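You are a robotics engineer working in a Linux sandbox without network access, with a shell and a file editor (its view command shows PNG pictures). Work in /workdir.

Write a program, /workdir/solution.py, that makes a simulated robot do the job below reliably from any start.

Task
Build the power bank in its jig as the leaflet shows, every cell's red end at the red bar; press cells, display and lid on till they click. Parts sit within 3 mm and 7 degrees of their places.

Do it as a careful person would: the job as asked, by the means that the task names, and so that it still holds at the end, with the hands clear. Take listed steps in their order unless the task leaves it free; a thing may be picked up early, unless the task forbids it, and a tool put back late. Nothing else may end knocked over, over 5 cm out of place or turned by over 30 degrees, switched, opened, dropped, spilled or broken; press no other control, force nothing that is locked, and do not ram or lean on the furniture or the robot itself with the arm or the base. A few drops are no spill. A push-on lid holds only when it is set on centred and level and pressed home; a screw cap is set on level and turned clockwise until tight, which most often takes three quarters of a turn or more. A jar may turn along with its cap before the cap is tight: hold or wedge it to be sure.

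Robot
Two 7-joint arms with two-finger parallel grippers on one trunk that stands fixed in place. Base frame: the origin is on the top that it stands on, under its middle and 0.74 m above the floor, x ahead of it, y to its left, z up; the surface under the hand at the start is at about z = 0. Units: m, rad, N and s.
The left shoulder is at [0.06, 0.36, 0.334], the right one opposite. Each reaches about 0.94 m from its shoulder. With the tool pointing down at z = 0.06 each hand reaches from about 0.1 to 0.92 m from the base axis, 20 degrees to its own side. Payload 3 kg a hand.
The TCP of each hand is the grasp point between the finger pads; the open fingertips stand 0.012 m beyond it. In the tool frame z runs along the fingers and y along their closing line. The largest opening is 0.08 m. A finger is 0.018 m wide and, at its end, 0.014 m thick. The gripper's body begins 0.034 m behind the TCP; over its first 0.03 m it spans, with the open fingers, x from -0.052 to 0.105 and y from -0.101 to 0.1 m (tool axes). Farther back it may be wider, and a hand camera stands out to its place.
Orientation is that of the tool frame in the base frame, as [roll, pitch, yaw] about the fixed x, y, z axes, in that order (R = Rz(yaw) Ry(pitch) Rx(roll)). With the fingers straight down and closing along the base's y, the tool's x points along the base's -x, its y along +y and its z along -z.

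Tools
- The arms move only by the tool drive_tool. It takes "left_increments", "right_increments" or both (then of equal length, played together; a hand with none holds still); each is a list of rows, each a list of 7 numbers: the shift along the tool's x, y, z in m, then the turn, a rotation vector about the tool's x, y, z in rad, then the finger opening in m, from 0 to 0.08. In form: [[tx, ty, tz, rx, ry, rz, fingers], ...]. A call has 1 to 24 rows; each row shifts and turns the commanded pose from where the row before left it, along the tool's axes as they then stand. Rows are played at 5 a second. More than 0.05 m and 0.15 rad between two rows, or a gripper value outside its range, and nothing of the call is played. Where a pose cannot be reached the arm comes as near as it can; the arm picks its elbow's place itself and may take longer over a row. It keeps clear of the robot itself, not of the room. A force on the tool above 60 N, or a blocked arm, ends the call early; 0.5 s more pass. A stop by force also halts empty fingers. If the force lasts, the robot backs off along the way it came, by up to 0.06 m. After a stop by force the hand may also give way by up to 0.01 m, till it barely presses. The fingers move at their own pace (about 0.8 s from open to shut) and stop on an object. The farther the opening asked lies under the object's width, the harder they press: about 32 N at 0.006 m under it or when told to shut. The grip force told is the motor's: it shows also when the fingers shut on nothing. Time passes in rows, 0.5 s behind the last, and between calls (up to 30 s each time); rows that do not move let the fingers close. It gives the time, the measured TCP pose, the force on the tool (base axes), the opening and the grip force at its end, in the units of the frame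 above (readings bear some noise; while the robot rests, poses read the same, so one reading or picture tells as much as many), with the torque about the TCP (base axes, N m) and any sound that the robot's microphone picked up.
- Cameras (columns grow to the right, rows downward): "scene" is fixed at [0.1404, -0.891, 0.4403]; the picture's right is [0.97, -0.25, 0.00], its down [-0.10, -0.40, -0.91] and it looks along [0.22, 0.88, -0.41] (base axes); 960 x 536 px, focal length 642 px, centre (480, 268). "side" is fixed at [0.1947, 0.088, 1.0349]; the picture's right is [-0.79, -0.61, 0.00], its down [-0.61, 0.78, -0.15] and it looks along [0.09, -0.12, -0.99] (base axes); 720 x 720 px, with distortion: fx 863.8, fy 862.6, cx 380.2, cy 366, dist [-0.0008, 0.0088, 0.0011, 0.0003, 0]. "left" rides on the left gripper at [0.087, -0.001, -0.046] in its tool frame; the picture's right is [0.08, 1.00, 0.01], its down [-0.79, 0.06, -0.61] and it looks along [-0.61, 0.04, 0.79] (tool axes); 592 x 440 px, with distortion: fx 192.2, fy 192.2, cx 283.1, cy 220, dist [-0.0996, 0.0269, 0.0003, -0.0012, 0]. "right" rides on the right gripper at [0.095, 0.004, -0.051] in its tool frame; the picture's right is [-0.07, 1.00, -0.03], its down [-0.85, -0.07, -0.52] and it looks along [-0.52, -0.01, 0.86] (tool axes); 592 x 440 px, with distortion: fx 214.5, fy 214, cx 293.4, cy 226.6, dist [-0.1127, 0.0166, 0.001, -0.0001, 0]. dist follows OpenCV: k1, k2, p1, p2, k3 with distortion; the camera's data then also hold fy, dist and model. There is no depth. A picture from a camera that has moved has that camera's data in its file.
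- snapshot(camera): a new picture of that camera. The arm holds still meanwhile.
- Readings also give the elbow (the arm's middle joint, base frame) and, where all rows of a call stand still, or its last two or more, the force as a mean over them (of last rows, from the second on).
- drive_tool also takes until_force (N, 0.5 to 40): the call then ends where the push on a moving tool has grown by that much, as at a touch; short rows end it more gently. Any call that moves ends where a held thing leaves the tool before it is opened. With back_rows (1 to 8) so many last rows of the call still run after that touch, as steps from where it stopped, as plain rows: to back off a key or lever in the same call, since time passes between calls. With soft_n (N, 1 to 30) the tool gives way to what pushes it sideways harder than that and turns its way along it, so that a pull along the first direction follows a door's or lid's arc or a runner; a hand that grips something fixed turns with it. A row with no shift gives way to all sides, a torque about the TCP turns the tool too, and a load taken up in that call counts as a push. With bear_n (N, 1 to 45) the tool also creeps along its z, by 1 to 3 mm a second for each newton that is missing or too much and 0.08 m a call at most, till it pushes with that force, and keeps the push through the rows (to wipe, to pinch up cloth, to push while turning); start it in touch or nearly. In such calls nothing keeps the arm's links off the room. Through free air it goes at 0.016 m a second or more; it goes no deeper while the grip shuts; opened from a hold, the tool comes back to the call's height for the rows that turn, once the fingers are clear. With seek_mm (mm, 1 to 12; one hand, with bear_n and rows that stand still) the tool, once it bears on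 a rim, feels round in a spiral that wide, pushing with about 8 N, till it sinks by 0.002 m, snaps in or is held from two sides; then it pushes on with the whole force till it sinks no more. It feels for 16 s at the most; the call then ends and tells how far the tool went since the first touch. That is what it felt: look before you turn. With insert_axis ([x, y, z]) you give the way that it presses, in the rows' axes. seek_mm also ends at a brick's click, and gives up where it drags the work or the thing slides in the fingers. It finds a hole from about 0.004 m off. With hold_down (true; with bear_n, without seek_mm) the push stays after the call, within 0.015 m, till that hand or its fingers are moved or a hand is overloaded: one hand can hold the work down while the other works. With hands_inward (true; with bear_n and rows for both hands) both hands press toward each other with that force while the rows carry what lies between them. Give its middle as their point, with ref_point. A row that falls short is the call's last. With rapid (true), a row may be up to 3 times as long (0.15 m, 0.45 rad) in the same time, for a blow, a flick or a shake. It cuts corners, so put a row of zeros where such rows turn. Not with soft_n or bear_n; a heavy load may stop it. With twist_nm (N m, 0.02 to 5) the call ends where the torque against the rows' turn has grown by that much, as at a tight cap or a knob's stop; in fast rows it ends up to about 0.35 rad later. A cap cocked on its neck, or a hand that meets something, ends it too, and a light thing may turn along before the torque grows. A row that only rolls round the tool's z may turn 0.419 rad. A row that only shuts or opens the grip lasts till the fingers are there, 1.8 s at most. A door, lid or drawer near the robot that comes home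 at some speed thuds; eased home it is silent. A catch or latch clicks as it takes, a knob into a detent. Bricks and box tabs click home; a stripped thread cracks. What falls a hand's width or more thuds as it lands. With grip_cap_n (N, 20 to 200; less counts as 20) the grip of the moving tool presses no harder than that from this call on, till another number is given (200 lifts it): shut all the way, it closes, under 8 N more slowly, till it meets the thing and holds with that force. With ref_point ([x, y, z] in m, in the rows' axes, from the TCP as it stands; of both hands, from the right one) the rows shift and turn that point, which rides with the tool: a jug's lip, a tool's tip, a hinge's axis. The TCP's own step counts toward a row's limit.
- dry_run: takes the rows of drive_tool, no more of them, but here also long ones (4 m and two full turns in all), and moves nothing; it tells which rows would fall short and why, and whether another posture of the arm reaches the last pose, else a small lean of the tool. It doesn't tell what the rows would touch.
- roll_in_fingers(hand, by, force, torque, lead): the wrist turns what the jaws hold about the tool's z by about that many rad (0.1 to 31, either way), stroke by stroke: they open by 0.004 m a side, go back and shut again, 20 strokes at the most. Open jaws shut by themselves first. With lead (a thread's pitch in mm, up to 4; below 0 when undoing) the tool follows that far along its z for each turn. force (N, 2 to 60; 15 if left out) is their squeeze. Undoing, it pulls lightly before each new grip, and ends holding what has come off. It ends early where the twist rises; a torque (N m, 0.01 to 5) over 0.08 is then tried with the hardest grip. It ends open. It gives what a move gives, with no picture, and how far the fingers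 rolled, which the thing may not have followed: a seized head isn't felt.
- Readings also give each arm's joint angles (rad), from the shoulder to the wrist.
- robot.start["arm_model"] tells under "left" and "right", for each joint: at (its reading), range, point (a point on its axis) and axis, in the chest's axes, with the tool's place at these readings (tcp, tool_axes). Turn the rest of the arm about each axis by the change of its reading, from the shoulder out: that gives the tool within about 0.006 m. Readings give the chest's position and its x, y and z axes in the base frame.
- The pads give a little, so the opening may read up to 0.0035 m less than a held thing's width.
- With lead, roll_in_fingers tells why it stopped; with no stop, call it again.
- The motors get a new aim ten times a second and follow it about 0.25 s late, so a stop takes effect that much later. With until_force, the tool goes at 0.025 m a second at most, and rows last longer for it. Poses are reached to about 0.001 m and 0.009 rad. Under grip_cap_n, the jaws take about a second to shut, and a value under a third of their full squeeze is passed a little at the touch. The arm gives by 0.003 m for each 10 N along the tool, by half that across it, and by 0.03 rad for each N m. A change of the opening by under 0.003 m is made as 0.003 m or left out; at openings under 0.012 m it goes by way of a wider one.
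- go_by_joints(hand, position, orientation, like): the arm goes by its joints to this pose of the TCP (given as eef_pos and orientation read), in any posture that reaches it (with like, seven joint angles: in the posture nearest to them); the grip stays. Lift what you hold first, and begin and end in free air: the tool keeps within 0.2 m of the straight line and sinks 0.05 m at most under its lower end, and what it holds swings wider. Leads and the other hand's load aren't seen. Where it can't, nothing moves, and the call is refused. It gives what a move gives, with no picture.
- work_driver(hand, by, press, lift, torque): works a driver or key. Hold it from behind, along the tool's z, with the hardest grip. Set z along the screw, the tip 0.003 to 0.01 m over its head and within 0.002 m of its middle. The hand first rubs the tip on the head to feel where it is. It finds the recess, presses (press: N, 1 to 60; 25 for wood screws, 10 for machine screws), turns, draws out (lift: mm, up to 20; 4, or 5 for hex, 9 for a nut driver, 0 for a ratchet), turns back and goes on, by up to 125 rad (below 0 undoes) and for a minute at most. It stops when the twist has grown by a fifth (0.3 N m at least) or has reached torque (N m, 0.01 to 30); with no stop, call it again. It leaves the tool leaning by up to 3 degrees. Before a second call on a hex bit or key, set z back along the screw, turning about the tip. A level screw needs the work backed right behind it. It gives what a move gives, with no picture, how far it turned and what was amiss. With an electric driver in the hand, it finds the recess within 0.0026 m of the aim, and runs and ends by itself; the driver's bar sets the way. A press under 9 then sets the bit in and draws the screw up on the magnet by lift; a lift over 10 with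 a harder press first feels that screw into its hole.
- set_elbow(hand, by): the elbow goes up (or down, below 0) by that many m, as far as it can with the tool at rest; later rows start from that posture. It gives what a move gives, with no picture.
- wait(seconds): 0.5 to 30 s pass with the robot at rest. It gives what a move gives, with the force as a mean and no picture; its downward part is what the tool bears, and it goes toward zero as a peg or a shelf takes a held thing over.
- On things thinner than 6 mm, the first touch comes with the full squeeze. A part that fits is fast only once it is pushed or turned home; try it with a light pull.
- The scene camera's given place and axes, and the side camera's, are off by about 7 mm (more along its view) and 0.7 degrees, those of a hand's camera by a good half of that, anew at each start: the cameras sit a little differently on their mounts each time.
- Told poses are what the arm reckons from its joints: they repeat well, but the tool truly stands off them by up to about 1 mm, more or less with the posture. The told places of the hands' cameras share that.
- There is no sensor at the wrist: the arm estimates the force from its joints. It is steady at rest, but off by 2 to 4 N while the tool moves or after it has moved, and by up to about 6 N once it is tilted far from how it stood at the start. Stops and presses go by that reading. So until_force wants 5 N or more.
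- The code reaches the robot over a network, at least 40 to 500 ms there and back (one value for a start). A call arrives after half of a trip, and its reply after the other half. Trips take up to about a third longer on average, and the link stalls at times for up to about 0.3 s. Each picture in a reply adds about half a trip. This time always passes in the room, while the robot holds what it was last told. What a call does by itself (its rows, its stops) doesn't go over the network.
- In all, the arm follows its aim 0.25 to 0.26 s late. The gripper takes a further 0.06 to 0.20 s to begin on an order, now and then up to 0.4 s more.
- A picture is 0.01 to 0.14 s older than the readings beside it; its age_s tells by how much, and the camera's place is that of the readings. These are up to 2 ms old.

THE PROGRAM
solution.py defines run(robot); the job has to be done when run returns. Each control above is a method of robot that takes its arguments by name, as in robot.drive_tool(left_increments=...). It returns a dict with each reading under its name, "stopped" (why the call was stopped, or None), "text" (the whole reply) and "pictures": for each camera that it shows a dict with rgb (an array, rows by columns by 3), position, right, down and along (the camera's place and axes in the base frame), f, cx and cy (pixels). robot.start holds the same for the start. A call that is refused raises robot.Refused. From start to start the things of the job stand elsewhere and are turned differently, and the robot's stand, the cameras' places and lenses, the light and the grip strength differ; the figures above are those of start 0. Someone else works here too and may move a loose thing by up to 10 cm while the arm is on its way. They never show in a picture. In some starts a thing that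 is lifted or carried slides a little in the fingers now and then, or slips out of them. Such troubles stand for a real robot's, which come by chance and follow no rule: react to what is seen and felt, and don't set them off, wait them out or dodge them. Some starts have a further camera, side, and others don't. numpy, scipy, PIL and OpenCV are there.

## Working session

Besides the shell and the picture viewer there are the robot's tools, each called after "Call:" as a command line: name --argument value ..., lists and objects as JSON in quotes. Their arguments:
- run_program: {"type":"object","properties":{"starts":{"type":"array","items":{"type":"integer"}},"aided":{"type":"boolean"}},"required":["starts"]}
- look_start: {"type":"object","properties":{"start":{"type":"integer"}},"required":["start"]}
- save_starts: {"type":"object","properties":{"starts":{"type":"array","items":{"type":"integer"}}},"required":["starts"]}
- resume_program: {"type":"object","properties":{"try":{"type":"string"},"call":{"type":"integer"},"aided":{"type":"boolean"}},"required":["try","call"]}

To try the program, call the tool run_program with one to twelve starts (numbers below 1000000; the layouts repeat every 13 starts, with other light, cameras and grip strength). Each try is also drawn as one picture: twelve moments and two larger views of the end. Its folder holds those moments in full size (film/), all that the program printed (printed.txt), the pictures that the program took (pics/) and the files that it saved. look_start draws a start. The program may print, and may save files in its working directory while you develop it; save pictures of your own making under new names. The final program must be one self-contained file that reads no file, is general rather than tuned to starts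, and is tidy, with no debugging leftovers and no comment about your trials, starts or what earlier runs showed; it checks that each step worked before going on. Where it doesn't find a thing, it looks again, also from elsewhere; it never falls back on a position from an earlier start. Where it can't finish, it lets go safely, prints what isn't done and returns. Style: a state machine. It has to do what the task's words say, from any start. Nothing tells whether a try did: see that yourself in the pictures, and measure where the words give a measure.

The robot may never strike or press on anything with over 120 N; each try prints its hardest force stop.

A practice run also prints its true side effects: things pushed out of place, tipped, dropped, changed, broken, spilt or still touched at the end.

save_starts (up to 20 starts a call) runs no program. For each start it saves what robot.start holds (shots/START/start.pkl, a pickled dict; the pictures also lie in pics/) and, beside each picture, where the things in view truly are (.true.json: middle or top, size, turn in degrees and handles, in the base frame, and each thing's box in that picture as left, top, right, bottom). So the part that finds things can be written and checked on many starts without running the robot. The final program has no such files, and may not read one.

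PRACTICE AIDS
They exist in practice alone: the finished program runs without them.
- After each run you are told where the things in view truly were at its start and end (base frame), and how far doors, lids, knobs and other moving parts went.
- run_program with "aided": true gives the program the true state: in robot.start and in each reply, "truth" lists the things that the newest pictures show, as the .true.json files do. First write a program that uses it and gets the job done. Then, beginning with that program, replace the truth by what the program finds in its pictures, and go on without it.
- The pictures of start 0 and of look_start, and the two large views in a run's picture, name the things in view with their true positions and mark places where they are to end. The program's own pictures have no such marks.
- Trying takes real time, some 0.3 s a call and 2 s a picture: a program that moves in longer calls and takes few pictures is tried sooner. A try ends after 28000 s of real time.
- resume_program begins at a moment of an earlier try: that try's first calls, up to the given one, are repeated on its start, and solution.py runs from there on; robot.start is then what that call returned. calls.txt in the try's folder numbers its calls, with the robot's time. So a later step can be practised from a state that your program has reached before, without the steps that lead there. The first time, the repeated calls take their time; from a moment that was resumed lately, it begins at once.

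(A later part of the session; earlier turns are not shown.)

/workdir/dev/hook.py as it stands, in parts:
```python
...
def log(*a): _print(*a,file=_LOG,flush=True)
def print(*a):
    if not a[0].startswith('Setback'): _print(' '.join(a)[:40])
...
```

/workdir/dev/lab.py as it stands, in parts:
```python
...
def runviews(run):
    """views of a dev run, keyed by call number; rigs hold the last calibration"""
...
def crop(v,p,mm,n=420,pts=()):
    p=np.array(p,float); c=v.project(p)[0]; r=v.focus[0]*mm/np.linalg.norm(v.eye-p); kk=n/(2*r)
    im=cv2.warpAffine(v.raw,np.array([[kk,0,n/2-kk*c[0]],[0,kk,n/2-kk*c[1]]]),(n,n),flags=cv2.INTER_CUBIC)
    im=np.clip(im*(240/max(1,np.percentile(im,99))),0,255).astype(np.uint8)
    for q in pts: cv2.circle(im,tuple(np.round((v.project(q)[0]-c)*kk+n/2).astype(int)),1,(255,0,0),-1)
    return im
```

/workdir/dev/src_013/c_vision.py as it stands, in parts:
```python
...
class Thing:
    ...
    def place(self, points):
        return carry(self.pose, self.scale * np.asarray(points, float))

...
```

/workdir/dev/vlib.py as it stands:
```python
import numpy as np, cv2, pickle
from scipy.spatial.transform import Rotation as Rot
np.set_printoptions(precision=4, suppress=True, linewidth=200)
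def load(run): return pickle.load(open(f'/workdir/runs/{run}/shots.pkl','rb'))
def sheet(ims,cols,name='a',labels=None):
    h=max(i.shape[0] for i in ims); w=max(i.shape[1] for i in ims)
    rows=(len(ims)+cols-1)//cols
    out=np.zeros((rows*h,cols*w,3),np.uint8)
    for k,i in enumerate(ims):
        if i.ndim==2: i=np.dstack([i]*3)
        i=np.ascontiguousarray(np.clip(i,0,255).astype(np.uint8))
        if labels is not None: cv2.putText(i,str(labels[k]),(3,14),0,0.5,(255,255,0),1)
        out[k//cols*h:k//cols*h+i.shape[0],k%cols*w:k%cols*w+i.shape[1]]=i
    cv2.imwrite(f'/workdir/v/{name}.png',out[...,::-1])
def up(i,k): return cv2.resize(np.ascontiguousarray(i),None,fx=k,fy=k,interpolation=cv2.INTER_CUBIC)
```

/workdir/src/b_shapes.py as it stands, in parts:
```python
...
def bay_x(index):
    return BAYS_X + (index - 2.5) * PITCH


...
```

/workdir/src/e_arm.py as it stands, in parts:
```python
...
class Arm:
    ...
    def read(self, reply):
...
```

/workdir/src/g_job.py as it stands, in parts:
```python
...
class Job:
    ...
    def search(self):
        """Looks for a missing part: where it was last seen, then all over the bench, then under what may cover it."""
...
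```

Call:
run_program --starts '[13,14,15,16,17,18,19,20,21,22,23,25]' --aided true

```text
start 13: the program ran to its end; ended at 1649 s after 1386 calls; force stops 0; side effects: none; picture: runs/017_start13/film.png
truly, at the start (base frame, m): power bank shell middle [0.453, -0.061, 0.011], turned -91.0 degrees; red contact bar middle [0.451, 0.163, 0.012], turned -84.0 degrees; black contact bar middle [0.412, 0.158, 0.012], turned -84.0 degrees; power bank board middle [0.391, -0.222, 0.016], turned -84.0 degrees; port plate middle [0.264, -0.249, 0.014], turned 6.0 degrees; cell strap middle [0.325, -0.274, 0.012], turned -84.0 degrees; lamp reflector middle [0.248, -0.212, 0.009], turned 105.0 degrees; power button middle [0.35, -0.374, 0.007], turned 166.0 degrees; round cell middle [0.392, 0.309, 0.009], turned -90.0 degrees; round cell middle [0.343, 0.151, 0.013], turned -84.0 degrees; round cell middle [0.402, 0.039, 0.009], turned 116.0 degrees; round cell middle [0.232, 0.288, 0.009], turned 134.0 degrees; round cell middle [0.245, 0.14, 0.013], turned -84.0 degrees; round cell middle [0.209, 0.057, 0.013], turned 17.0 degrees; charge display middle [0.344, -0.456, 0.005], turned 12.0 degrees; power bank lid middle [0.282, -0.073, 0.022], turned -166.0 degrees
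truly, at the end (base frame, m): power bank shell middle [0.299, -0.066, 0.019], turned -84.0 degrees; red contact bar middle [0.331, -0.038, 0.018], turned -84.0 degrees; black contact bar middle [0.263, -0.046, 0.018], turned -84.0 degrees; power bank board middle [0.306, -0.131, 0.022], turned -84.0 degrees; port plate middle [0.309, -0.155, 0.02], turned -84.0 degrees; cell strap middle [0.325, -0.274, 0.012], turned -84.0 degrees; lamp reflector middle [0.248, -0.212, 0.009], turned 105.0 degrees; power button middle [0.35, -0.374, 0.007], turned 166.0 degrees; round cell middle [0.293, -0.009, 0.019], turned -84.0 degrees; round cell middle [0.291, 0.013, 0.019], turned -84.0 degrees; round cell middle [0.203, -0.252, 0.009], turned -4.0 degrees; round cell middle [0.232, 0.288, 0.009], turned 134.0 degrees; round cell middle [0.295, -0.031, 0.019], turned -83.0 degrees; round cell middle [0.298, -0.053, 0.019], turned -84.0 degrees; charge display middle [0.344, -0.456, 0.005], turned 12.0 degrees; power bank lid middle [0.138, -0.109, 0.014], turned -86.0 degrees
Not done: cell, cell, strap, display, re

start 14: the program ran to its end; ended at 629 s after 435 calls; force stops 0; side effects: none; picture: runs/017_start14/film.png
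truly, at the start (base frame, m): power bank shell middle [0.413, -0.166, 0.006], turned -88.0 degrees; red contact bar middle [0.466, 0.049, 0.007], turned -87.0 degrees; black contact bar middle [0.425, 0.046, 0.007], turned -86.0 degrees; power bank board middle [0.381, -0.331, 0.011], turned -86.0 degrees; port plate middle [0.248, -0.352, 0.009], turned 4.0 degrees; cell strap middle [0.31, -0.382, 0.007], turned -86.0 degrees; lamp reflector middle [0.078, -0.225, 0.0], turned 49.0 degrees; power button middle [0.229, -0.523, 0.002], turned -3.0 degrees; round cell middle [0.255, 0.192, 0.004], turned 142.0 degrees; round cell middle [0.352, 0.042, 0.008], turned -86.0 degrees; round cell middle [0.481, -0.023, 0.008], turned -13.0 degrees; round cell middle [0.144, -0.067, 0.004], turned 138.0 degrees; round cell middle [0.249, 0.036, 0.008], turned -86.0 degrees; round cell middle [0.236, -0.043, 0.008], turned 105.0 degrees; charge display middle [0.228, -0.224, 0.0], turned -178.0 degrees; power bank lid middle [0.491, -0.47, 0.015], turned -6.0 degrees
truly, at the end (base frame, m): power bank shell middle [0.297, -0.172, 0.015], turned -86.0 degrees; red contact bar middle [0.331, -0.144, 0.014], turned -86.0 degrees; black contact bar middle [0.26, -0.149, 0.014], turned -86.0 degrees; power bank board middle [0.302, -0.24, 0.017], turned -86.0 degrees; port plate middle [0.268, -0.311, 0.015], turned 109.0 degrees; cell strap middle [0.298, -0.386, 0.0], turned -133.0 degrees; lamp reflector middle [0.078, -0.225, 0.0], turned 49.0 degrees; power button middle [0.229, -0.523, 0.002], turned -3.0 degrees; round cell middle [0.255, 0.192, 0.004], turned 142.0 degrees; round cell middle [0.352, 0.042, 0.008], turned -86.0 degrees; round cell middle [0.481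, -0.023, 0.008], turned -13.0 degrees; round cell middle [0.33, 0.164, 0.004], turned 98.0 degrees; round cell middle [0.249, 0.036, 0.008], turned -86.0 degrees; round cell middle [0.201, -0.123, 0.004], turned -175.0 degrees; charge display middle [0.228, -0.224, 0.0], turned -178.0 degrees; power bank lid middle [0.407, -0.539, 0.012], turned -7.0 degrees
Not done: port plate, cell, cell, cell,

start 15: the program ran to its end; ended at 832 s after 626 calls; force stops 0; side effects: none; picture: runs/017_start15/film.png
truly, at the start (base frame, m): power bank shell middle [0.463, 0.022, 0.008], turned -101.0 degrees; red contact bar middle [0.515, 0.235, 0.009], turned -94.0 degrees; black contact bar middle [0.477, 0.238, 0.009], turned -94.0 degrees; power bank board middle [0.38, -0.129, 0.012], turned -100.0 degrees; port plate middle [0.256, -0.121, 0.011], turned -10.0 degrees; cell strap middle [0.306, -0.16, 0.009], turned -100.0 degrees; lamp reflector middle [0.408, -0.3, 0.002], turned 50.0 degrees; power button middle [0.124, -0.074, 0.003], turned 153.0 degrees; round cell middle [0.321, 0.386, 0.006], turned -108.0 degrees; round cell middle [0.41, 0.243, 0.01], turned -94.0 degrees; round cell middle [0.407, 0.193, 0.01], turned -94.0 degrees; round cell middle [0.159, 0.243, 0.006], turned 33.0 degrees; round cell middle [0.242, 0.22, 0.008], turned -75.0 degrees; round cell middle [0.214, 0.134, 0.006], turned -150.0 degrees; charge display middle [0.551, -0.24, 0.002], turned 17.0 degrees; power bank lid middle [0.317, -0.307, 0.013], turned 62.0 degrees
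truly, at the end (base frame, m): power bank shell middle [0.33, 0.037, 0.016], turned -94.0 degrees; red contact bar middle [0.364, 0.058, 0.015], turned -94.0 degrees; black contact bar middle [0.299, 0.062, 0.015], turned -94.0 degrees; power bank board middle [0.326, -0.026, 0.018], turned -93.0 degrees; port plate middle [0.325, -0.049, 0.016], turned -94.0 degrees; cell strap middle [0.306, -0.16, 0.009], turned -100.0 degrees; lamp reflector middle [0.408, -0.3, 0.002], turned 50.0 degrees; power button middle [0.124, -0.074, 0.003], turned 153.0 degrees; round cell middle [0.331, 0.05, 0.015], turned -94.0 degrees; round cell middle [0.333, 0.092, 0.015], turned -94.0 degrees; round cell middle [0.335, 0.113, 0.015], turned -94.0 degrees; round cell middle [0.299, 0.371, 0.006], turned -7.0 degrees; round cell middle [0.329, 0.029, 0.015], turned -94.0 degrees; round cell middle [0.332, 0.071, 0.015], turned -94.0 degrees; charge display middle [0.551, -0.24, 0.002], turned 17.0 degrees; power bank lid middle [0.317, -0.307, 0.013], turned 62.0 degrees
Not done: cell, strap, display, reflecto

start 16: the program ran to its end; ended at 1646 s after 1675 calls; force stops 0; side effects: none; picture: runs/017_start16/film.png
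truly, at the start (base frame, m): power bank shell middle [0.495, -0.021, 0.005], turned -89.0 degrees; red contact bar middle [0.504, 0.192, 0.006], turned -88.0 degrees; black contact bar middle [0.465, 0.19, 0.006], turned -88.0 degrees; power bank board middle [0.416, -0.187, 0.009], turned -88.0 degrees; port plate middle [0.287, -0.205, 0.008], turned 2.0 degrees; cell strap middle [0.346, -0.235, 0.006], turned -88.0 degrees; lamp reflector middle [0.204, -0.22, -0.001], turned 176.0 degrees; power button middle [0.346, -0.39, 0.0], turned -94.0 degrees; round cell middle [0.393, 0.239, 0.007], turned -88.0 degrees; round cell middle [0.395, 0.188, 0.007], turned -88.0 degrees; round cell middle [0.531, 0.124, 0.006], turned 160.0 degrees; round cell middle [0.2, 0.267, 0.003], turned 152.0 degrees; round cell middle [0.134, 0.081, 0.003], turned 13.0 degrees; round cell middle [0.324, 0.11, 0.007], turned 90.0 degrees; charge display middle [0.411, -0.145, 0.0], turned -85.0 degrees; power bank lid middle [0.499, -0.229, 0.019], turned -88.0 degrees
truly, at the end (base frame, m): power bank shell middle [0.336, -0.025, 0.013], turned -88.0 degrees; red contact bar middle [0.369, 0.0, 0.012], turned -88.0 degrees; black contact bar middle [0.301, -0.002, 0.012], turned -88.0 degrees; power bank board middle [0.338, -0.091, 0.015], turned -89.0 degrees; port plate middle [0.339, -0.115, 0.014], turned -88.0 degrees; cell strap middle [0.346, -0.235, 0.006], turned -88.0 degrees; lamp reflector middle [0.204, -0.22, -0.001], turned 176.0 degrees; power button middle [0.346, -0.39, 0.0], turned -94.0 degrees; round cell middle [0.334, 0.032, 0.012], turned -88.0 degrees; round cell middle [0.333, 0.054, 0.012], turned -88.0 degrees; round cell middle [0.335, -0.012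, 0.013], turned -88.0 degrees; round cell middle [0.202, 0.27, 0.003], turned 146.0 degrees; round cell middle [0.334, 0.01, 0.012], turned -88.0 degrees; round cell middle [0.336, -0.034, 0.019], turned -82.0 degrees; charge display middle [0.411, -0.145, 0.0], turned -85.0 degrees; power bank lid middle [0.499, -0.229, 0.019], turned -88.0 degrees
Not done: cell, cell, strap, display, re

start 17: the program ran to its end; ended at 978 s after 774 calls; force stops 0; side effects: none; picture: runs/017_start17/film.png
truly, at the start (base frame, m): power bank shell middle [0.461, -0.002, 0.002], turned -88.0 degrees; red contact bar middle [0.491, 0.217, 0.003], turned -91.0 degrees; black contact bar middle [0.449, 0.218, 0.003], turned -91.0 degrees; power bank board middle [0.375, -0.153, 0.007], turned -91.0 degrees; port plate middle [0.238, -0.165, 0.005], turned -1.0 degrees; cell strap middle [0.298, -0.2, 0.003], turned -91.0 degrees; lamp reflector middle [0.218, -0.211, 0.0], turned -79.0 degrees; power button middle [0.23, 0.073, -0.003], turned 102.0 degrees; round cell middle [0.427, 0.36, 0.0], turned -126.0 degrees; round cell middle [0.375, 0.22, 0.004], turned -91.0 degrees; round cell middle [0.374, 0.165, 0.004], turned -91.0 degrees; round cell middle [0.277, 0.347, -0.001], turned -131.0 degrees; round cell middle [0.269, 0.222, 0.004], turned -91.0 degrees; round cell middle [0.269, 0.167, 0.004], turned -91.0 degrees; charge display middle [0.144, -0.16, -0.005], turned 96.0 degrees; power bank lid middle [0.388, -0.333, 0.008], turned 13.0 degrees
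truly, at the end (base frame, m): power bank shell middle [0.303, 0.011, 0.011], turned -91.0 degrees; red contact bar middle [0.339, 0.036, 0.01], turned -91.0 degrees; black contact bar middle [0.266, 0.036, 0.009], turned -91.0 degrees; power bank board middle [0.302, -0.059, 0.013], turned -91.0 degrees; port plate middle [0.301, -0.084, 0.011], turned -91.0 degrees; cell strap middle [0.303, 0.036, 0.021], turned -90.0 degrees; lamp reflector middle [0.218, -0.211, 0.0], turned -79.0 degrees; power button middle [0.23, 0.073, -0.003], turned 102.0 degrees; round cell middle [0.303, 0.048, 0.01], turned -91.0 degrees; round cell middle [0.304, 0.072, 0.01], turned -91.0 degrees; round cell middle [0.304, 0.095, 0.01], turned -91.0 degrees; round cell middle [0.302, -0.022, 0.01], turned -91.0 degrees; round cell middle [0.302, 0.001, 0.01], turned -91.0 degrees; round cell middle [0.303, 0.025, 0.01], turned -91.0 degrees; charge display middle [0.31, -0.043, 0.016], turned 91.0 degrees; power bank lid middle [0.388, -0.333, 0.008], turned 13.0 degrees
Not done: display, reflector, button, li

start 18: the program ran to its end; ended at 1473 s after 1319 calls; force stops 0; side effects: none; picture: runs/017_start18/film.png
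truly, at the start (base frame, m): power bank shell middle [0.447, 0.035, 0.003], turned -90.0 degrees; red contact bar middle [0.463, 0.232, 0.004], turned -89.0 degrees; black contact bar middle [0.425, 0.232, 0.004], turned -89.0 degrees; power bank board middle [0.369, -0.146, 0.008], turned -89.0 degrees; port plate middle [0.245, -0.16, 0.006], turned 1.0 degrees; cell strap middle [0.301, -0.19, 0.004], turned -89.0 degrees; lamp reflector middle [0.147, -0.118, -0.003], turned 91.0 degrees; power button middle [0.213, -0.077, -0.001], turned 84.0 degrees; round cell middle [0.318, 0.368, 0.001], turned 147.0 degrees; round cell middle [0.358, 0.231, 0.005], turned -89.0 degrees; round cell middle [0.338, 0.141, 0.003], turned -115.0 degrees; round cell middle [0.174, 0.253, 0.001], turned -120.0 degrees; round cell middle [0.066, 0.14, 0.001], turned -91.0 degrees; round cell middle [0.164, 0.041, 0.001], turned 68.0 degrees; charge display middle [0.368, -0.072, -0.003], turned -166.0 degrees; power bank lid middle [0.395, -0.322, 0.008], turned 145.0 degrees
truly, at the end (base frame, m): power bank shell middle [0.293, 0.02, 0.011], turned -89.0 degrees; red contact bar middle [0.326, 0.044, 0.01], turned -89.0 degrees; black contact bar middle [0.26, 0.042, 0.01], turned -89.0 degrees; power bank board middle [0.295, -0.043, 0.013], turned -89.0 degrees; port plate middle [0.295, -0.066, 0.012], turned -89.0 degrees; cell strap middle [0.301, -0.19, 0.004], turned -89.0 degrees; lamp reflector middle [0.147, -0.118, -0.003], turned 91.0 degrees; power button middle [0.213, -0.077, -0.001], turned 84.0 degrees; round cell middle [0.3, 0.013, 0.019], turned -70.0 degrees; round cell middle [0.292, 0.097, 0.01], turned -89.0 degrees; round cell middle [0.293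, 0.075, 0.01], turned -89.0 degrees; round cell middle [0.396, 0.003, 0.001], turned -92.0 degrees; round cell middle [0.293, 0.054, 0.01], turned -89.0 degrees; round cell middle [0.293, 0.033, 0.01], turned -89.0 degrees; charge display middle [0.368, -0.072, -0.003], turned -166.0 degrees; power bank lid middle [0.395, -0.322, 0.008], turned 145.0 degrees
Not done: cell, cell, strap, display, re

start 19: the program ran to its end; ended at 1367 s after 1130 calls; force stops 0; side effects: none; picture: runs/017_start19/film.png
truly, at the start (base frame, m): power bank shell middle [0.446, -0.065, 0.002], turned -98.0 degrees; red contact bar middle [0.462, 0.195, 0.003], turned -102.0 degrees; black contact bar middle [0.421, 0.203, 0.003], turned -102.0 degrees; power bank board middle [0.354, -0.207, 0.007], turned -97.0 degrees; port plate middle [0.217, -0.204, 0.005], turned -7.0 degrees; cell strap middle [0.273, -0.245, 0.003], turned -97.0 degrees; lamp reflector middle [0.31, -0.155, 0.004], turned 81.0 degrees; power button middle [0.158, -0.399, -0.003], turned -121.0 degrees; round cell middle [0.315, 0.281, 0.004], turned -10.0 degrees; round cell middle [0.349, 0.219, 0.004], turned -102.0 degrees; round cell middle [0.393, 0.047, 0.0], turned -28.0 degrees; round cell middle [0.286, 0.324, 0.003], turned 20.0 degrees; round cell middle [0.172, 0.245, 0.002], turned 84.0 degrees; round cell middle [0.196, 0.115, 0.0], turned 126.0 degrees; charge display middle [0.13, -0.054, -0.005], turned 85.0 degrees; power bank lid middle [0.375, -0.397, 0.011], turned 71.0 degrees
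truly, at the end (base frame, m): power bank shell middle [0.299, -0.036, 0.011], turned -97.0 degrees; red contact bar middle [0.337, -0.016, 0.01], turned -97.0 degrees; black contact bar middle [0.266, -0.006, 0.01], turned -97.0 degrees; power bank board middle [0.291, -0.105, 0.013], turned -97.0 degrees; port plate middle [0.287, -0.13, 0.011], turned -97.0 degrees; cell strap middle [0.303, -0.01, 0.021], turned -97.0 degrees; lamp reflector middle [0.307, -0.118, 0.015], turned 75.0 degrees; power button middle [0.158, -0.399, -0.003], turned -121.0 degrees; round cell middle [0.301, -0.022, 0.01], turned -97.0 degrees; round cell middle [0.309, 0.047, 0.01], turned -97.0 degrees; round cell middle [0.306, 0.024, 0.01], turned -97.0 degrees; round cell middle [0.298, -0.045, 0.01], turned -97.0 degrees; round cell middle [0.295, -0.068, 0.01], turned -97.0 degrees; round cell middle [0.303, 0.001, 0.01], turned 83.0 degrees; charge display middle [0.301, -0.095, 0.015], turned 83.0 degrees; power bank lid middle [0.375, -0.397, 0.011], turned 71.0 degrees
Not done: button, lid

start 20: the program ran to its end; ended at 1461 s after 1508 calls; force stops 0; side effects: none; picture: runs/017_start20/film.png
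truly, at the start (base frame, m): power bank shell middle [0.458, -0.008, 0.003], turned -104.0 degrees; red contact bar middle [0.491, 0.195, 0.004], turned -87.0 degrees; black contact bar middle [0.453, 0.194, 0.004], turned -87.0 degrees; power bank board middle [0.357, -0.197, 0.007], turned -84.0 degrees; port plate middle [0.236, -0.223, 0.006], turned 6.0 degrees; cell strap middle [0.294, -0.247, 0.004], turned -84.0 degrees; lamp reflector middle [0.249, -0.028, -0.003], turned 29.0 degrees; power button middle [0.203, -0.103, -0.001], turned 59.0 degrees; round cell middle [0.299, 0.299, 0.001], turned 114.0 degrees; round cell middle [0.386, 0.191, 0.005], turned -87.0 degrees; round cell middle [0.353, 0.11, 0.004], turned -54.0 degrees; round cell middle [0.181, 0.229, 0.001], turned 135.0 degrees; round cell middle [0.291, 0.187, 0.005], turned -88.0 degrees; round cell middle [0.195, 0.055, 0.001], turned -66.0 degrees; charge display middle [0.212, -0.371, -0.003], turned 118.0 degrees; power bank lid middle [0.439, -0.231, 0.016], turned -84.0 degrees
truly, at the end (base frame, m): power bank shell middle [0.328, -0.021, 0.011], turned -87.0 degrees; red contact bar middle [0.36, 0.003, 0.01], turned -88.0 degrees; black contact bar middle [0.295, 0.0, 0.01], turned -87.0 degrees; power bank board middle [0.331, -0.085, 0.013], turned -87.0 degrees; port plate middle [0.332, -0.107, 0.011], turned -87.0 degrees; cell strap middle [0.294, -0.247, 0.004], turned -84.0 degrees; lamp reflector middle [0.249, -0.028, -0.003], turned 29.0 degrees; power button middle [0.203, -0.103, -0.001], turned 59.0 degrees; round cell middle [0.219, -0.058, 0.001], turned -128.0 degrees; round cell middle [0.325, 0.054, 0.01], turned -88.0 degrees; round cell middle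 [0.327, 0.012, 0.01], turned -88.0 degrees; round cell middle [0.181, 0.229, 0.001], turned 135.0 degrees; round cell middle [0.326, 0.033, 0.01], turned -87.0 degrees; round cell middle [0.328, -0.009, 0.01], turned -87.0 degrees; charge display middle [0.212, -0.371, -0.003], turned 118.0 degrees; power bank lid middle [0.439, -0.231, 0.016], turned -84.0 degrees
Not done: cell, cell, strap, display, re

start 21: the program ran to its end; ended at 1145 s after 607 calls; force stops 0; side effects: none; picture: runs/017_start21/film.png
truly, at the start (base frame, m): power bank shell middle [0.457, -0.075, 0.008], turned -90.0 degrees; red contact bar middle [0.525, 0.123, 0.009], turned -95.0 degrees; black contact bar middle [0.483, 0.127, 0.009], turned -95.0 degrees; power bank board middle [0.383, -0.238, 0.013], turned -95.0 degrees; port plate middle [0.245, -0.24, 0.011], turned -5.0 degrees; cell strap middle [0.303, -0.279, 0.009], turned -95.0 degrees; lamp reflector middle [0.434, -0.415, 0.001], turned -93.0 degrees; power button middle [0.548, -0.295, 0.003], turned -126.0 degrees; round cell middle [0.462, 0.269, 0.005], turned -132.0 degrees; round cell middle [0.409, 0.134, 0.01], turned -95.0 degrees; round cell middle [0.404, 0.079, 0.01], turned -95.0 degrees; round cell middle [0.337, 0.289, 0.005], turned -75.0 degrees; round cell middle [0.123, 0.15, 0.005], turned 18.0 degrees; round cell middle [0.169, 0.069, 0.005], turned 18.0 degrees; power bank lid middle [0.26, -0.411, 0.014], turned -57.0 degrees; leaflet middle [0.643, 0.011, 0.129], turned -94.0 degrees
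truly, at the end (base frame, m): power bank shell middle [0.323, -0.07, 0.016], turned -95.0 degrees; red contact bar middle [0.361, -0.048, 0.015], turned -95.0 degrees; black contact bar middle [0.289, -0.042, 0.015], turned -95.0 degrees; power bank board middle [0.317, -0.141, 0.019], turned -95.0 degrees; port plate middle [0.315, -0.165, 0.017], turned -95.0 degrees; cell strap middle [0.303, -0.279, 0.009], turned -95.0 degrees; lamp reflector middle [0.434, -0.415, 0.001], turned -93.0 degrees; power button middle [0.548, -0.295, 0.003], turned -126.0 degrees; round cell middle [0.324, -0.056, 0.016], turned 86.0 degrees; round cell middle [0.328, -0.01, 0.016], turned -95.0 degrees; round cell middle [0.33, 0.014, 0.016], turned -95.0 degrees; round cell middle [0.326, -0.033, 0.016], turned -95.0 degrees; round cell middle [0.322, -0.08, 0.016], turned -94.0 degrees; round cell middle [0.07, 0.057, 0.005], turned -132.0 degrees; power bank lid middle [0.26, -0.411, 0.014], turned -57.0 degrees; phone battery middle [0.361, 0.505, 0.01], turned -95.0 degrees
Not done: cell, strap, display, reflecto

start 22: the program ran to its end; ended at 1849 s after 1520 calls; force stops 0; side effects: none; picture: runs/017_start22/film.png
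truly, at the start (base frame, m): power bank shell middle [0.156, 0.014, 0.008], turned 102.0 degrees; red contact bar middle [0.447, 0.232, 0.009], turned -86.0 degrees; black contact bar middle [0.408, 0.229, 0.009], turned -86.0 degrees; power bank board middle [0.374, -0.151, 0.013], turned -86.0 degrees; port plate middle [0.249, -0.173, 0.011], turned 4.0 degrees; cell strap middle [0.308, -0.2, 0.009], turned -86.0 degrees; lamp reflector middle [0.4, -0.338, 0.002], turned -111.0 degrees; power button middle [0.392, 0.076, 0.004], turned 106.0 degrees; round cell middle [0.389, 0.372, 0.006], turned -42.0 degrees; round cell middle [0.34, 0.224, 0.01], turned -86.0 degrees; round cell middle [0.333, 0.152, 0.01], turned 96.0 degrees; round cell middle [0.278, 0.373, 0.006], turned -43.0 degrees; round cell middle [0.143, 0.2, 0.006], turned -167.0 degrees; round cell middle [0.247, 0.166, 0.01], turned -86.0 degrees; charge display middle [0.181, -0.285, 0.002], turned 130.0 degrees; power bank lid middle [0.459, -0.282, 0.017], turned 10.0 degrees
truly, at the end (base frame, m): power bank shell middle [0.289, 0.009, 0.016], turned -86.0 degrees; red contact bar middle [0.32, 0.035, 0.015], turned -86.0 degrees; black contact bar middle [0.253, 0.031, 0.015], turned -86.0 degrees; power bank board middle [0.293, -0.056, 0.019], turned -86.0 degrees; port plate middle [0.295, -0.078, 0.017], turned -86.0 degrees; cell strap middle [0.308, -0.2, 0.009], turned -86.0 degrees; lamp reflector middle [0.4, -0.338, 0.002], turned -111.0 degrees; power button middle [0.392, 0.076, 0.004], turned 106.0 degrees; round cell middle [0.283, 0.087, 0.016], turned -86.0 degrees; round cell middle [0.284, 0.065, 0.016], turned -86.0 degrees; round cell middle [0.333, 0.152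, 0.01], turned 96.0 degrees; round cell middle [0.288, 0.022, 0.016], turned -86.0 degrees; round cell middle [0.378, 0.001, 0.006], turned -6.0 degrees; round cell middle [0.286, 0.044, 0.016], turned -86.0 degrees; charge display middle [0.181, -0.285, 0.002], turned 130.0 degrees; power bank lid middle [0.459, -0.282, 0.017], turned 10.0 degrees
Not done: cell, cell, strap, display, re

start 23: the program ran to its end; ended at 1074 s after 880 calls; force stops 0; side effects: none; picture: runs/017_start23/film.png
truly, at the start (base frame, m): power bank shell middle [0.381, -0.033, 0.004], turned -98.0 degrees; red contact bar middle [0.409, 0.242, 0.005], turned -85.0 degrees; black contact bar middle [0.367, 0.239, 0.005], turned -85.0 degrees; power bank board middle [0.309, -0.19, 0.009], turned -95.0 degrees; port plate middle [0.172, -0.191, 0.007], turned -5.0 degrees; cell strap middle [0.229, -0.223, 0.005], turned -93.0 degrees; lamp reflector middle [0.12, -0.1, -0.002], turned -158.0 degrees; power button middle [0.114, -0.175, -0.001], turned 12.0 degrees; round cell middle [0.289, 0.288, 0.006], turned -85.0 degrees; round cell middle [0.294, 0.234, 0.006], turned -85.0 degrees; round cell middle [0.298, 0.179, 0.006], turned -85.0 degrees; round cell middle [0.21, 0.379, 0.002], turned 127.0 degrees; round cell middle [0.079, 0.203, 0.002], turned -133.0 degrees; round cell middle [0.175, 0.079, 0.002], turned 176.0 degrees; charge display middle [0.486, -0.3, -0.002], turned -82.0 degrees; power bank lid middle [0.299, -0.365, 0.01], turned -24.0 degrees
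truly, at the end (base frame, m): power bank shell middle [0.259, -0.01, 0.013], turned -95.0 degrees; red contact bar middle [0.297, 0.012, 0.012], turned -95.0 degrees; black contact bar middle [0.225, 0.018, 0.012], turned -95.0 degrees; power bank board middle [0.252, -0.08, 0.015], turned -95.0 degrees; port plate middle [0.25, -0.104, 0.014], turned -95.0 degrees; cell strap middle [0.26, 0.016, 0.023], turned -95.0 degrees; lamp reflector middle [0.269, -0.092, 0.017], turned 152.0 degrees; power button middle [0.237, -0.067, 0.022], turned 55.0 degrees; round cell middle [0.26, 0.004, 0.012], turned -95.0 degrees; round cell middle [0.264, 0.051, 0.012], turned -95.0 degrees; round cell middle [0.266, 0.074, 0.012], turned -95.0 degrees; round cell middle [0.256, -0.042, 0.012], turned -95.0 degrees; round cell middle [0.258, -0.019, 0.012], turned -95.0 degrees; round cell middle [0.262, 0.027, 0.012], turned 85.0 degrees; charge display middle [0.262, -0.069, 0.017], turned -95.0 degrees; power bank lid middle [0.259, -0.01, 0.029], turned -95.0 degrees

start 25: the simulator could not run this start; take another
```

```bash
cd /workdir && cat > dev/sum.py <<'E'
import sys,glob,re,collections
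for d in sorted(glob.glob(f'/workdir/runs/{sys.argv[1]}*'),key=lambda d:int(d.split('start')[-1])):
    try: L=open(d+'/log.txt').read().split('\n')
    except Exception: continue
    step='survey'; ev=collections.OrderedDict(); 
    for l in L:
        if l.startswith('== step'): step=' '.join(l.split()[2:4])
        m=re.match(r'  !! (\w+) \[(\d+)\] (.*)',l)
        k=None
        if m: k=m[1]+':'+('SLIP' if 'left the tool' in l else m[3].replace('the ','')[:38])
        elif 'bring hold' in l: k='bring'
        elif 'make_room ->' in l: k='room'
        elif 'search ->' in l: k='search'
        elif 'Traceback' in l: k='CRASH'
        if k: ev.setdefault(step,collections.Counter())[k]+=1
    print(d.split('/')[-1],re.search(r"missing (\[.*?\])",'\n'.join(L))[1] if any('missing' in l for l in L) else '',[l for l in L if l][-1][:32])
    for s,c in ev.items():
        if dict(c)!={'bring':1}: print('    ',s,'|',', '.join(k+(f' x{n}' if n>1 else '') for k,n in c.items()))
E
python dev/sum.py 017
```

```text
017_start13 [] END left 7 calls 1386 t 2396 {'d
     0 shell | room, bring:right hand has no clear way x2, bring x2
     9 cell | bring x105, insert:cell doesn't go in x21
017_start14 ['cell'] END left 12 calls 435 t 818 {'dr
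     4 port | bring:SLIP, search x4, approach:port plate isn't where it was x3, room x2, bring x2, bring:right hand has no clear way x4, make_room:no hand gets at port plate x2
017_start15 [] END left 6 calls 626 t 1228 {'dr
     7 cell | approach:left hand has no clear way, bring
     10 cell | room, bring, next_step:left hand has no clear way x11
017_start16 [] END left 7 calls 1675 t 2388 {'d
     8 cell | approach:left hand has no clear way x2, bring
     9 cell | bring x74, insert:cell doesn't go in x14, press:cell doesn't click home, check:cell isn't where it was, search x2, room, bring:SLIP
017_start17 [] END left 4 calls 774 t 1476 {'dr
     10 cell | room, bring x2
     12 display | bring, press:display doesn't click home, check:display sits askew, make_room:no hand gets at display x9
017_start18 ['port plate'] END left 7 calls 1319 t 2278 {'d
     4 port | search, bring
     9 cell | bring x89, insert:cell doesn't go in x17, bring:SLIP, check:cell isn't where it was, search
017_start19 [] END left 2 calls 1130 t 1884 {'d
     10 cell | approach:right hand has no clear way, bring
     12 display | room, bring x2
     14 button | make_room:no hand gets at button x11
017_start20 [] END left 7 calls 1508 t 2207 {'d
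     9 cell | bring x105, insert:cell doesn't go in x21
017_start21 ['display'] END left 6 calls 607 t 2288 {'dr
     2 black | approach:black bar isn't where it was, search, bring
     5 cell | approach:cell isn't where it was, search, bring
     6 cell | approach:cell isn't where it was, search, bring
     7 cell | approach:left hand has no clear way, bring
     9 cell | approach:cell isn't where it was, search, bring
     10 cell | make_room:no hand gets at cell x11
017_start22 [] END left 7 calls 1520 t 2578 {'d
     9 cell | bring x105, insert:cell doesn't go in x21
017_start23 [] END left 0 calls 880 t 1520 {'dr
     10 cell | room, bring x2
```

```bash
cd /workdir/runs && sed -n '/step 9 cell/,$p' 017_start20/log.txt | grep -v ' dry \|home' | head -22 | cut -c1-150; for s in 13 16 18 22 17 19 21 23 15; do echo $s; sed -n '/step 9 cell/,$p' 017_start$s/log.txt | grep 'approach\|feel' | head -4 | grep -v 'gap 7\|gap 2[3-6]'| cut -c1-150; done; cd ../dev; cat > t9.py <<'E'
exec(open('lab.py').read())
ims=[]
for r in('017_start20','017_start22'):
    V,rigs=runviews(r); ns=[n for n,s in V.S.items() if s['step']==9 and s['state']=='bring'][:1]+[n for n,s in V.S.items() if s['step']==8 and s['state']=='check']
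    for n in ns:
        v=V[n]; sh=[t for t in v.things if t.kind=='shell'][0]; ims.append(crop(v,sh.place((bay_x(4),0,18)),55,pts=sh.place([(bay_x(4.5),0,22.7),(bay_x(.5),0,22.7)])))
sheet(ims,3)
E
python t9.py
```

```text
== step 9 cell call 426 t 807
    sight [624, 627] [-0.01  0.05 -0.41  0.    0.    0.07] [0.79 0.83] foot 0.13
    sight [624, 627, 630] [-0.03 -0.14  0.45  0.   -0.   -0.18] [0.72 0.77 0.76] foot 0.58
  approach left grip 18 at 0 cost 3.3 drop 8.7 [299. 299.  10.] [-0.    0.    0.42] [ 0.3   0.01 -3.1 ]
    [633] feel [0.43 0.5  0.03] z 10.00 F [ 0.6 -0.6 -0.7] gap 22.20
  grasp gap-width -1.73 hold [-0.55  0.   -9.21 -0.23  0.   90.  ]
  bring hold change [-0.22 -0.08 -0.    0.    0.    0.02]
    [645] feel [-0.03 -0.06  8.85] z 36.46 F [-0.3 -0.9  1.8] gap 15.60
  bring hold change [ 0.03 -0.03 -0.    0.    0.    0.04]
    [652] feel [-0.5  -0.73  8.56] z 36.16 F [-1.2 -0.3  0.4] gap 15.60
  bring hold change [-0.   -0.03 -0.    0.    0.   -0.02]
    [658] feel [ 1.21 -0.8   8.47] z 36.06 F [ 0.3 -0.7  2.5] gap 15.60
  bring hold change [ 0.02 -0.   -0.    0.    0.   -0.  ]
    [667] feel [ 0.63 -1.89  8.28] z 35.87 F [-0.3 -1.6  3.9] gap 15.60
  bring hold change [-0.   -0.01 -0.    0.    0.    0.01]
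    [674] feel [ 0.32 -0.27  8.68] z 36.26 F [0.2 0.6 0.9] gap 15.60
  !! insert [675] the cell doesn't go in
    base [679, 682] [-0.52 -0.19  0.05] 0.74 [-0.5  -0.15  0.03] 0.74
  recover -> bring
  bring hold change [ 0.03  0.04 -0.   -0.    0.    0.04]
    [687] feel [-0.32 -0.82  8.38] z 35.98 F [ 0.1 -1.9  1.6] gap 15.60
  bring hold change [ 0.03 -0.   -0.    0.    0.   -0.05]
13
  approach left grip 18 at 0 cost 3.2 drop 9.0 [402.  38.  18.] [-0.    0.   -2.68] [0.3  0.03 0.11]
    [504] feel [-0.05 -0.26  9.62] z 45.94 F [-2.5 -0.1  1.6] gap 16.90
    [510] feel [-0.56 -0.56  9.82] z 46.14 F [-2.3  1.1  1.1] gap 16.90
16
  approach left grip 18 at 0 cost 3.2 drop 9.1 [324. 110.  16.] [ 0.    0.   -0.01] [ 0.3   0.01 -3.1 ]
    [850] feel [0.44 0.04 9.68] z 39.90 F [-0.2  2.9  0.9] gap 16.80
    [856] feel [-0.86 -0.35  9.48] z 39.70 F [-1.3  3.2  1.2] gap 16.80
18
  approach left grip 18 at 0 cost 3.2 drop 8.7 [318. 368.  10.] [-0.    0.    0.99] [ 0.3   0.   -3.13]
    [531] feel [-0.12 -0.79  7.13] z 36.72 F [-2.8  0.5  3.4] gap 15.90
    [540] feel [ 0.02 -0.95  7.13] z 36.72 F [-2.5  0.3  0.4] gap 15.90
22
  approach right grip 18 at 0 cost 11.9 drop 8.9 [142. 200.  15.] [ 0.02 -0.1   1.8 ] [0.3  0.02 3.22]
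    [608] feel [ 0.37 -0.57  9.69] z 42.58 F [ 2.9 -0.8  0.7] gap 16.50
    [614] feel [-0.42 -0.19  9.88] z 42.78 F [ 1.6 -1.   1.4] gap 16.50
17
  approach left grip 65 at 0 cost 1.4 drop 7.1 [270. 221.  18.] [ 0.    0.   -1.59] [-0.   -0.   -1.59]
    [448] feel [ 0.16 -0.29 -0.26] z 31.22 F [ 0.7  0.2 -1.5] gap 67.80
    [454] feel [-0.43 -0.85  9.84] z 37.52 F [-0.9 -0.4 -2.4] gap 22.10
19
  approach left grip 65 at 0 cost 2.0 drop 7.0 [290. 327.  16.] [-0.19  0.25  0.33] [-0.    0.   -1.69]
    [468] feel [ 0.01 -0.41 -0.04] z 30.85 F [ 2.3 -2.7 -0.5] gap 67.30
    [474] feel [ 0.08 -0.68  9.53] z 37.15 F [ 1.   0.1 -1.3] gap 22.20
21
  !! approach [527] the cell isn't where it was
  approach right grip 65 at 0 cost 2.2 drop 7.1 [122. 150.  19.] [0.   0.   3.46] [-0.    0.    1.49]
    [578] feel [-0.07  0.49  0.09] z 37.24 F [ 2.1 -2.4  4.2] gap 67.70
23
  approach right grip 18 at 0 cost 5.0 drop 9.6 [ 89. 193.  11.] [-0.   -0.    2.39] [ 0.3  -0.03  3.05]
    [470] feel [ 0.33 -0.09 -1.22] z 28.94 F [-1.8 -1.5 -0.7] gap 17.80
    [476] feel [-0.09  0.24 10.1 ] z 39.90 F [-1.5 -2.  -1.4] gap 22.80
15
  approach left grip 65 at 0 cost 1.8 drop 6.4 [243. 216.  20.] [ 0.31  0.02 -1.28] [-0.    0.   -1.64]
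    [456] feel [ 0.15  0.75 -0.5 ] z 19.38 F [-0.5  0.2 -0.5] gap 69.60
    [465] feel [ 0.22 -0.04  0.87] z 35.18 F [-0.9  1.5 -0.5] gap 60.90
    [471] feel [ 0.37 -0.84 10.02] z 41.67 F [-0.4  0.5 -0.7] gap 21.90
```

View /workdir/v/a.png

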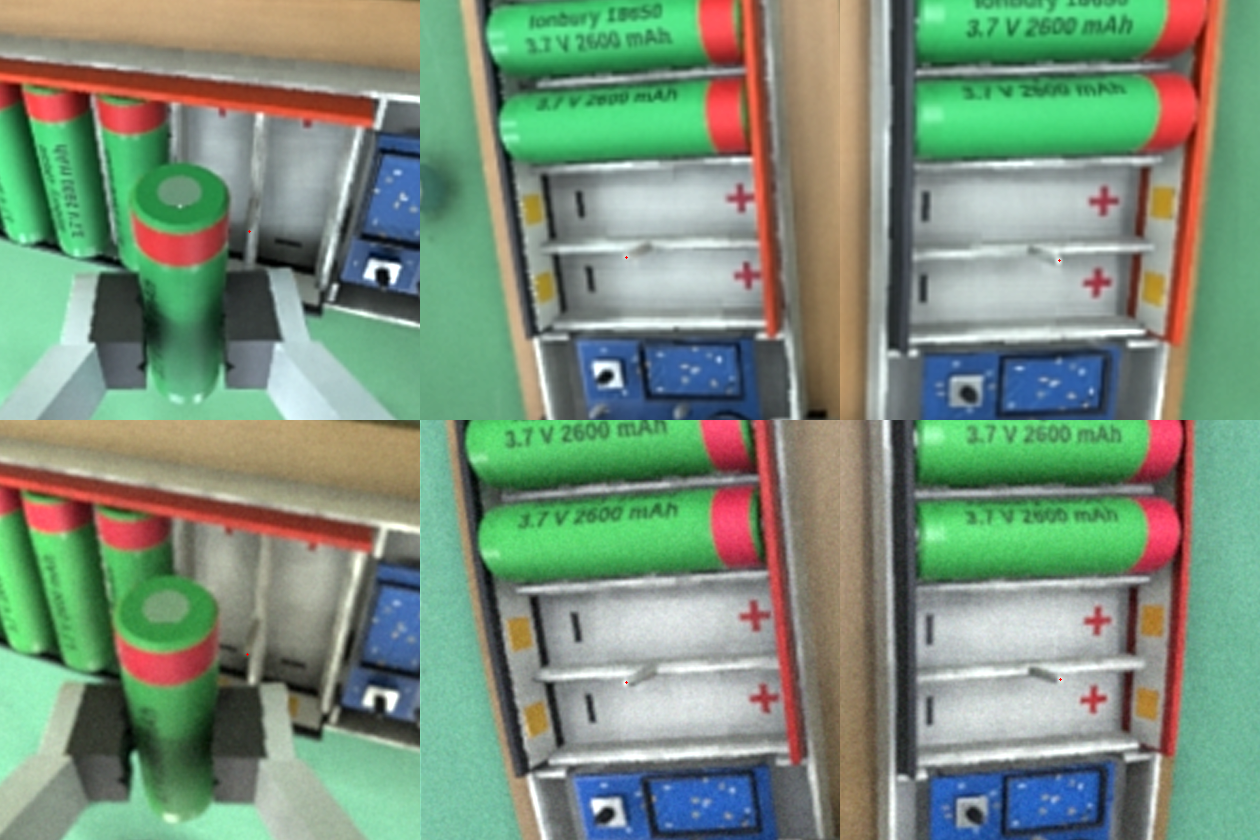

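```bash
cd /workdir/runs && echo 15; sed -n '/step 10 cell/,$p' 017_start15/log.txt | cut -c1-190 | head -16; echo 17; sed -n '/step 12 disp/,$p' 017_start17/log.txt | grep -v ' dry '| cut -c1-150 | head -36 | sed '14,24d'; echo 21; grep -B2 -A4 '!! approach.*where' 017_start21/log.txt | grep -v ' dry \|recover\|== step' | cut -c1-150; echo 19;  sed -n '/step 14 b/,$p' 017_start19/log.txt | cut -c1-230 | head -8; echo 13; grep -B2 '!! bring' 017_start13/log.txt | cut -c1-200
```

```text
15
== step 10 cell call 482 t 1020
    [485] dry right hand would fall short: row 2, 3, 4, 5 (row 2: the arm would meet the robot's body; short by 0.008 m and 0.0 rad; another posture of the arm reaches the last pose)
    [486] dry right hand would fall short: row 3, 4, 5, 6 (row 3: the arm would meet the robot's body; short by 0.008 m and 0.0 rad; another posture of the arm reaches the last pose)
    [487] dry right hand would fall short: row 3, 4, 5, 6, 7, 8 (row 3: the arm would meet the robot's body; short by 0.079 m and 0.0 rad; another posture of the arm reaches the last pose)
    [488] dry right hand would fall short: row 4, 5, 6, 7, 8, 9 (row 4: the arm would meet the robot's body; short by 0.079 m and 0.0 rad; another posture of the arm reaches the last pose)
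    [489] dry left hand would fall short: row 4, 5, 6, 7 (row 4: the arm would meet the robot's body; short by 0.193 m and 0.0 rad; another posture of the arm reaches the last pose)
    [490] dry left hand would fall short: row 4, 5, 6, 7 (row 4: the arm would meet the robot's body; short by 0.193 m and 0.0 rad; another posture of the arm reaches the last pose)
    [491] dry right hand would fall short: row 2, 3, 4, 5 (row 2: the arm would meet the robot's body; short by 0.008 m and 0.0 rad; another posture of the arm reaches the last pose)
    [492] dry right hand would fall short: row 3, 4, 5, 6 (row 3: the arm would meet the robot's body; short by 0.008 m and 0.0 rad; another posture of the arm reaches the last pose)
    [493] dry right hand would fall short: row 2, 3, 4, 5 (row 2: the arm would meet the robot's body; short by 0.006 m and 0.0 rad; another posture of the arm reaches the last pose)
    [494] dry right hand would fall short: row 3, 4, 5, 6 (row 3: the arm would meet the robot's body; short by 0.006 m and 0.0 rad; another posture of the arm reaches the last pose)
    [495] dry right hand would fall short: row 2, 3, 4, 5 (row 2: the arm would meet the robot's body; short by 0.008 m and 0.0 rad; another posture of the arm reaches the last pose)
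    [496] dry right hand would fall short: row 3, 4, 5, 6 (row 3: the arm would meet the robot's body; short by 0.008 m and 0.0 rad; another posture of the arm reaches the last pose)
    [497] dry right hand would fall short: row 2, 3, 4, 5 (row 2: the arm would meet the robot's body; short by 0.006 m and 0.0 rad; another posture of the arm reaches the last pose)
    [498] dry right hand would fall short: row 3, 4, 5, 6 (row 3: the arm would meet the robot's body; short by 0.006 m and 0.0 rad; another posture of the arm reaches the last pose)
    [499] dry right hand would fall short: row 3, 4, 5, 6, 7, 8 (row 3: the arm would meet the robot's body; short by 0.082 m and 0.0 rad; another posture of the arm reaches the last pose)
17
== step 12 display call 714 t 1214
    sight [722, 726] [ 0.2   0.09 -0.68  0.    0.    0.02] [0.97 0.97] foot -0.27
    sight [722, 726, 729] [-0.02 -0.06  0.33  0.   -0.    0.04] [0.97 0.97 0.97] foot 0.06
    home 1 [-0.49  0.4  -0.51 -2.15 -2.46 -3.88]
  approach left grip 26 at 0 cost 1.6 drop 1.8 [ 144. -160.    9.] [ 0.    0.   -1.46] [-0.    0.   -1.58]
    [731] feel [ 0.41  0.3  -0.04] z 9.25 F [-0.5 -0.4 -1.7] gap 33.60
  grasp gap-width -1.04 hold [   0.1    -0.    -19.35    0.     -0.21 -180.  ]
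  bring hold change [-2.53 -0.   -0.   -0.    0.    0.06]
    home 1 [-0.04 -0.13 -0.65  0.52 -6.22  1.05]
    [739] feel [-0.04 -0.03  0.74] z 31.17 F [-0.7 -0.7 -1.5] gap 26.20
    [745] feel [ 0.29 -0.93  7.38] z 35.27 F [ 0.  -1.4 -0.7] gap 0.00
    [746] feel [ 0.43 -0.88  2.3 ] z 35.07 F [ 1.  -1.2  3.3] gap 0.00
    [747] feel [ 0.53 -1.28  4.7 ] z 34.97 F [ 0.  -0.9 10.1] gap 0.00
    base [760, 763] [-0.35  0.15  0.1 ] 0.73 [-0.7   0.73  0.14] 0.71
    sight [760, 763] [ 3.04  0.39 -1.47 -0.   -0.    2.  ] [0.84 0.81] foot 21.02
    verdict False [3.57 1.53] felt False share 0.84
  !! check [763] the display sits askew
  recover -> next_step
== step 12 display call 764 t 1282
  !! make_room [764] no hand gets at the display
  recover -> next_step
== step 12 display call 765 t 1306
  !! make_room [765] no hand gets at the display
  recover -> next_step
== step 12 display call 766 t 1327
21
    sight [189, 192] [-2.39  4.23  1.26 -0.01 -1.7  -0.34] [0.13 0.  ] foot 2.78
  !! approach [192] the black bar isn't where it was
  search -> next_step
--
    sight [307, 310] [ 0.29 -2.93 -1.5  -0.    0.   -1.07] [0.44 0.45] foot 3.15
    sight [307, 310, 313] [ 0.02 -0.01  1.1  -3.75 -0.    0.01] [0.44 0.43 0.29] foot 2.02
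  !! approach [313] the cell isn't where it was
  search -> next_step
--
    sight [367, 370] [ 1.16 -5.97  1.59 -0.   -0.   -0.67] [0.4 0.5] foot 6.51
    sight [367, 370, 373] [-0.06  0.81 -1.58  0.   -0.   -0.07] [0.41 0.47 0.37] foot 4.92
  !! approach [373] the cell isn't where it was
  search -> next_step
--
    sight [522, 527] [-3.75  1.26 -2.19 -0.    0.   -3.82] [0.   0.01] foot -2.26
  !! approach [527] the cell isn't where it was
  search -> next_step
19
== step 14 button call 678 t 1283
    [679] dry right hand would fall short: row 3, 4, 5, 6, 7 (row 3: the arm would meet the robot's body; short by 0.134 m and 0.0 rad; another posture of the arm reaches the last pose)
    [680] dry right hand would fall short: row 4, 5, 6, 7, 8 (row 4: the arm would meet the robot's body; short by 0.134 m and 0.0 rad; another posture of the arm reaches the last pose)
    [681] dry right hand would fall short: row 3, 4, 5, 6, 7 (row 3: the arm would meet the robot's body; short by 0.134 m and 0.0 rad; another posture of the arm reaches the last pose)
    [682] dry right hand would fall short: row 4, 5, 6, 7, 8 (row 4: the arm would meet the robot's body; short by 0.134 m and 0.0 rad; another posture of the arm reaches the last pose)
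    [683] dry right hand would fall short: row 3, 4, 5, 6, 7 (row 3: the arm would meet the robot's body; short by 0.145 m and 0.0 rad; another posture of the arm reaches the last pose)
    [684] dry right hand would fall short: row 4, 5, 6, 7, 8 (row 4: the arm would meet the robot's body; short by 0.145 m and 0.0 rad; another posture of the arm reaches the last pose)
    [685] dry right hand would fall short: row 3, 4, 5, 6, 7 (row 3: the arm would meet the robot's body; short by 0.145 m and 0.0 rad; another posture of the arm reaches the last pose)
13
  grasp gap-width -0.03 hold [  -0.72    0.    -28.73   -0.     -0.16 -180.  ]
    [139] dry right hand would fall short: row 3 (row 3: joint 1, 4 at its end (1 is at the shoulder); short by 0.026 m and 0.087 rad; another posture of the arm reaches the last pose)
  !! bring [139] the right hand has no clear way
  recover -> bring
    [141] dry right hand would fall short: row 3 (row 3: joint 1, 4 at its end (1 is at the shoulder); short by 0.026 m and 0.087 rad; another posture of the arm reaches the last pose)
  !! bring [141] the right hand has no clear way
```

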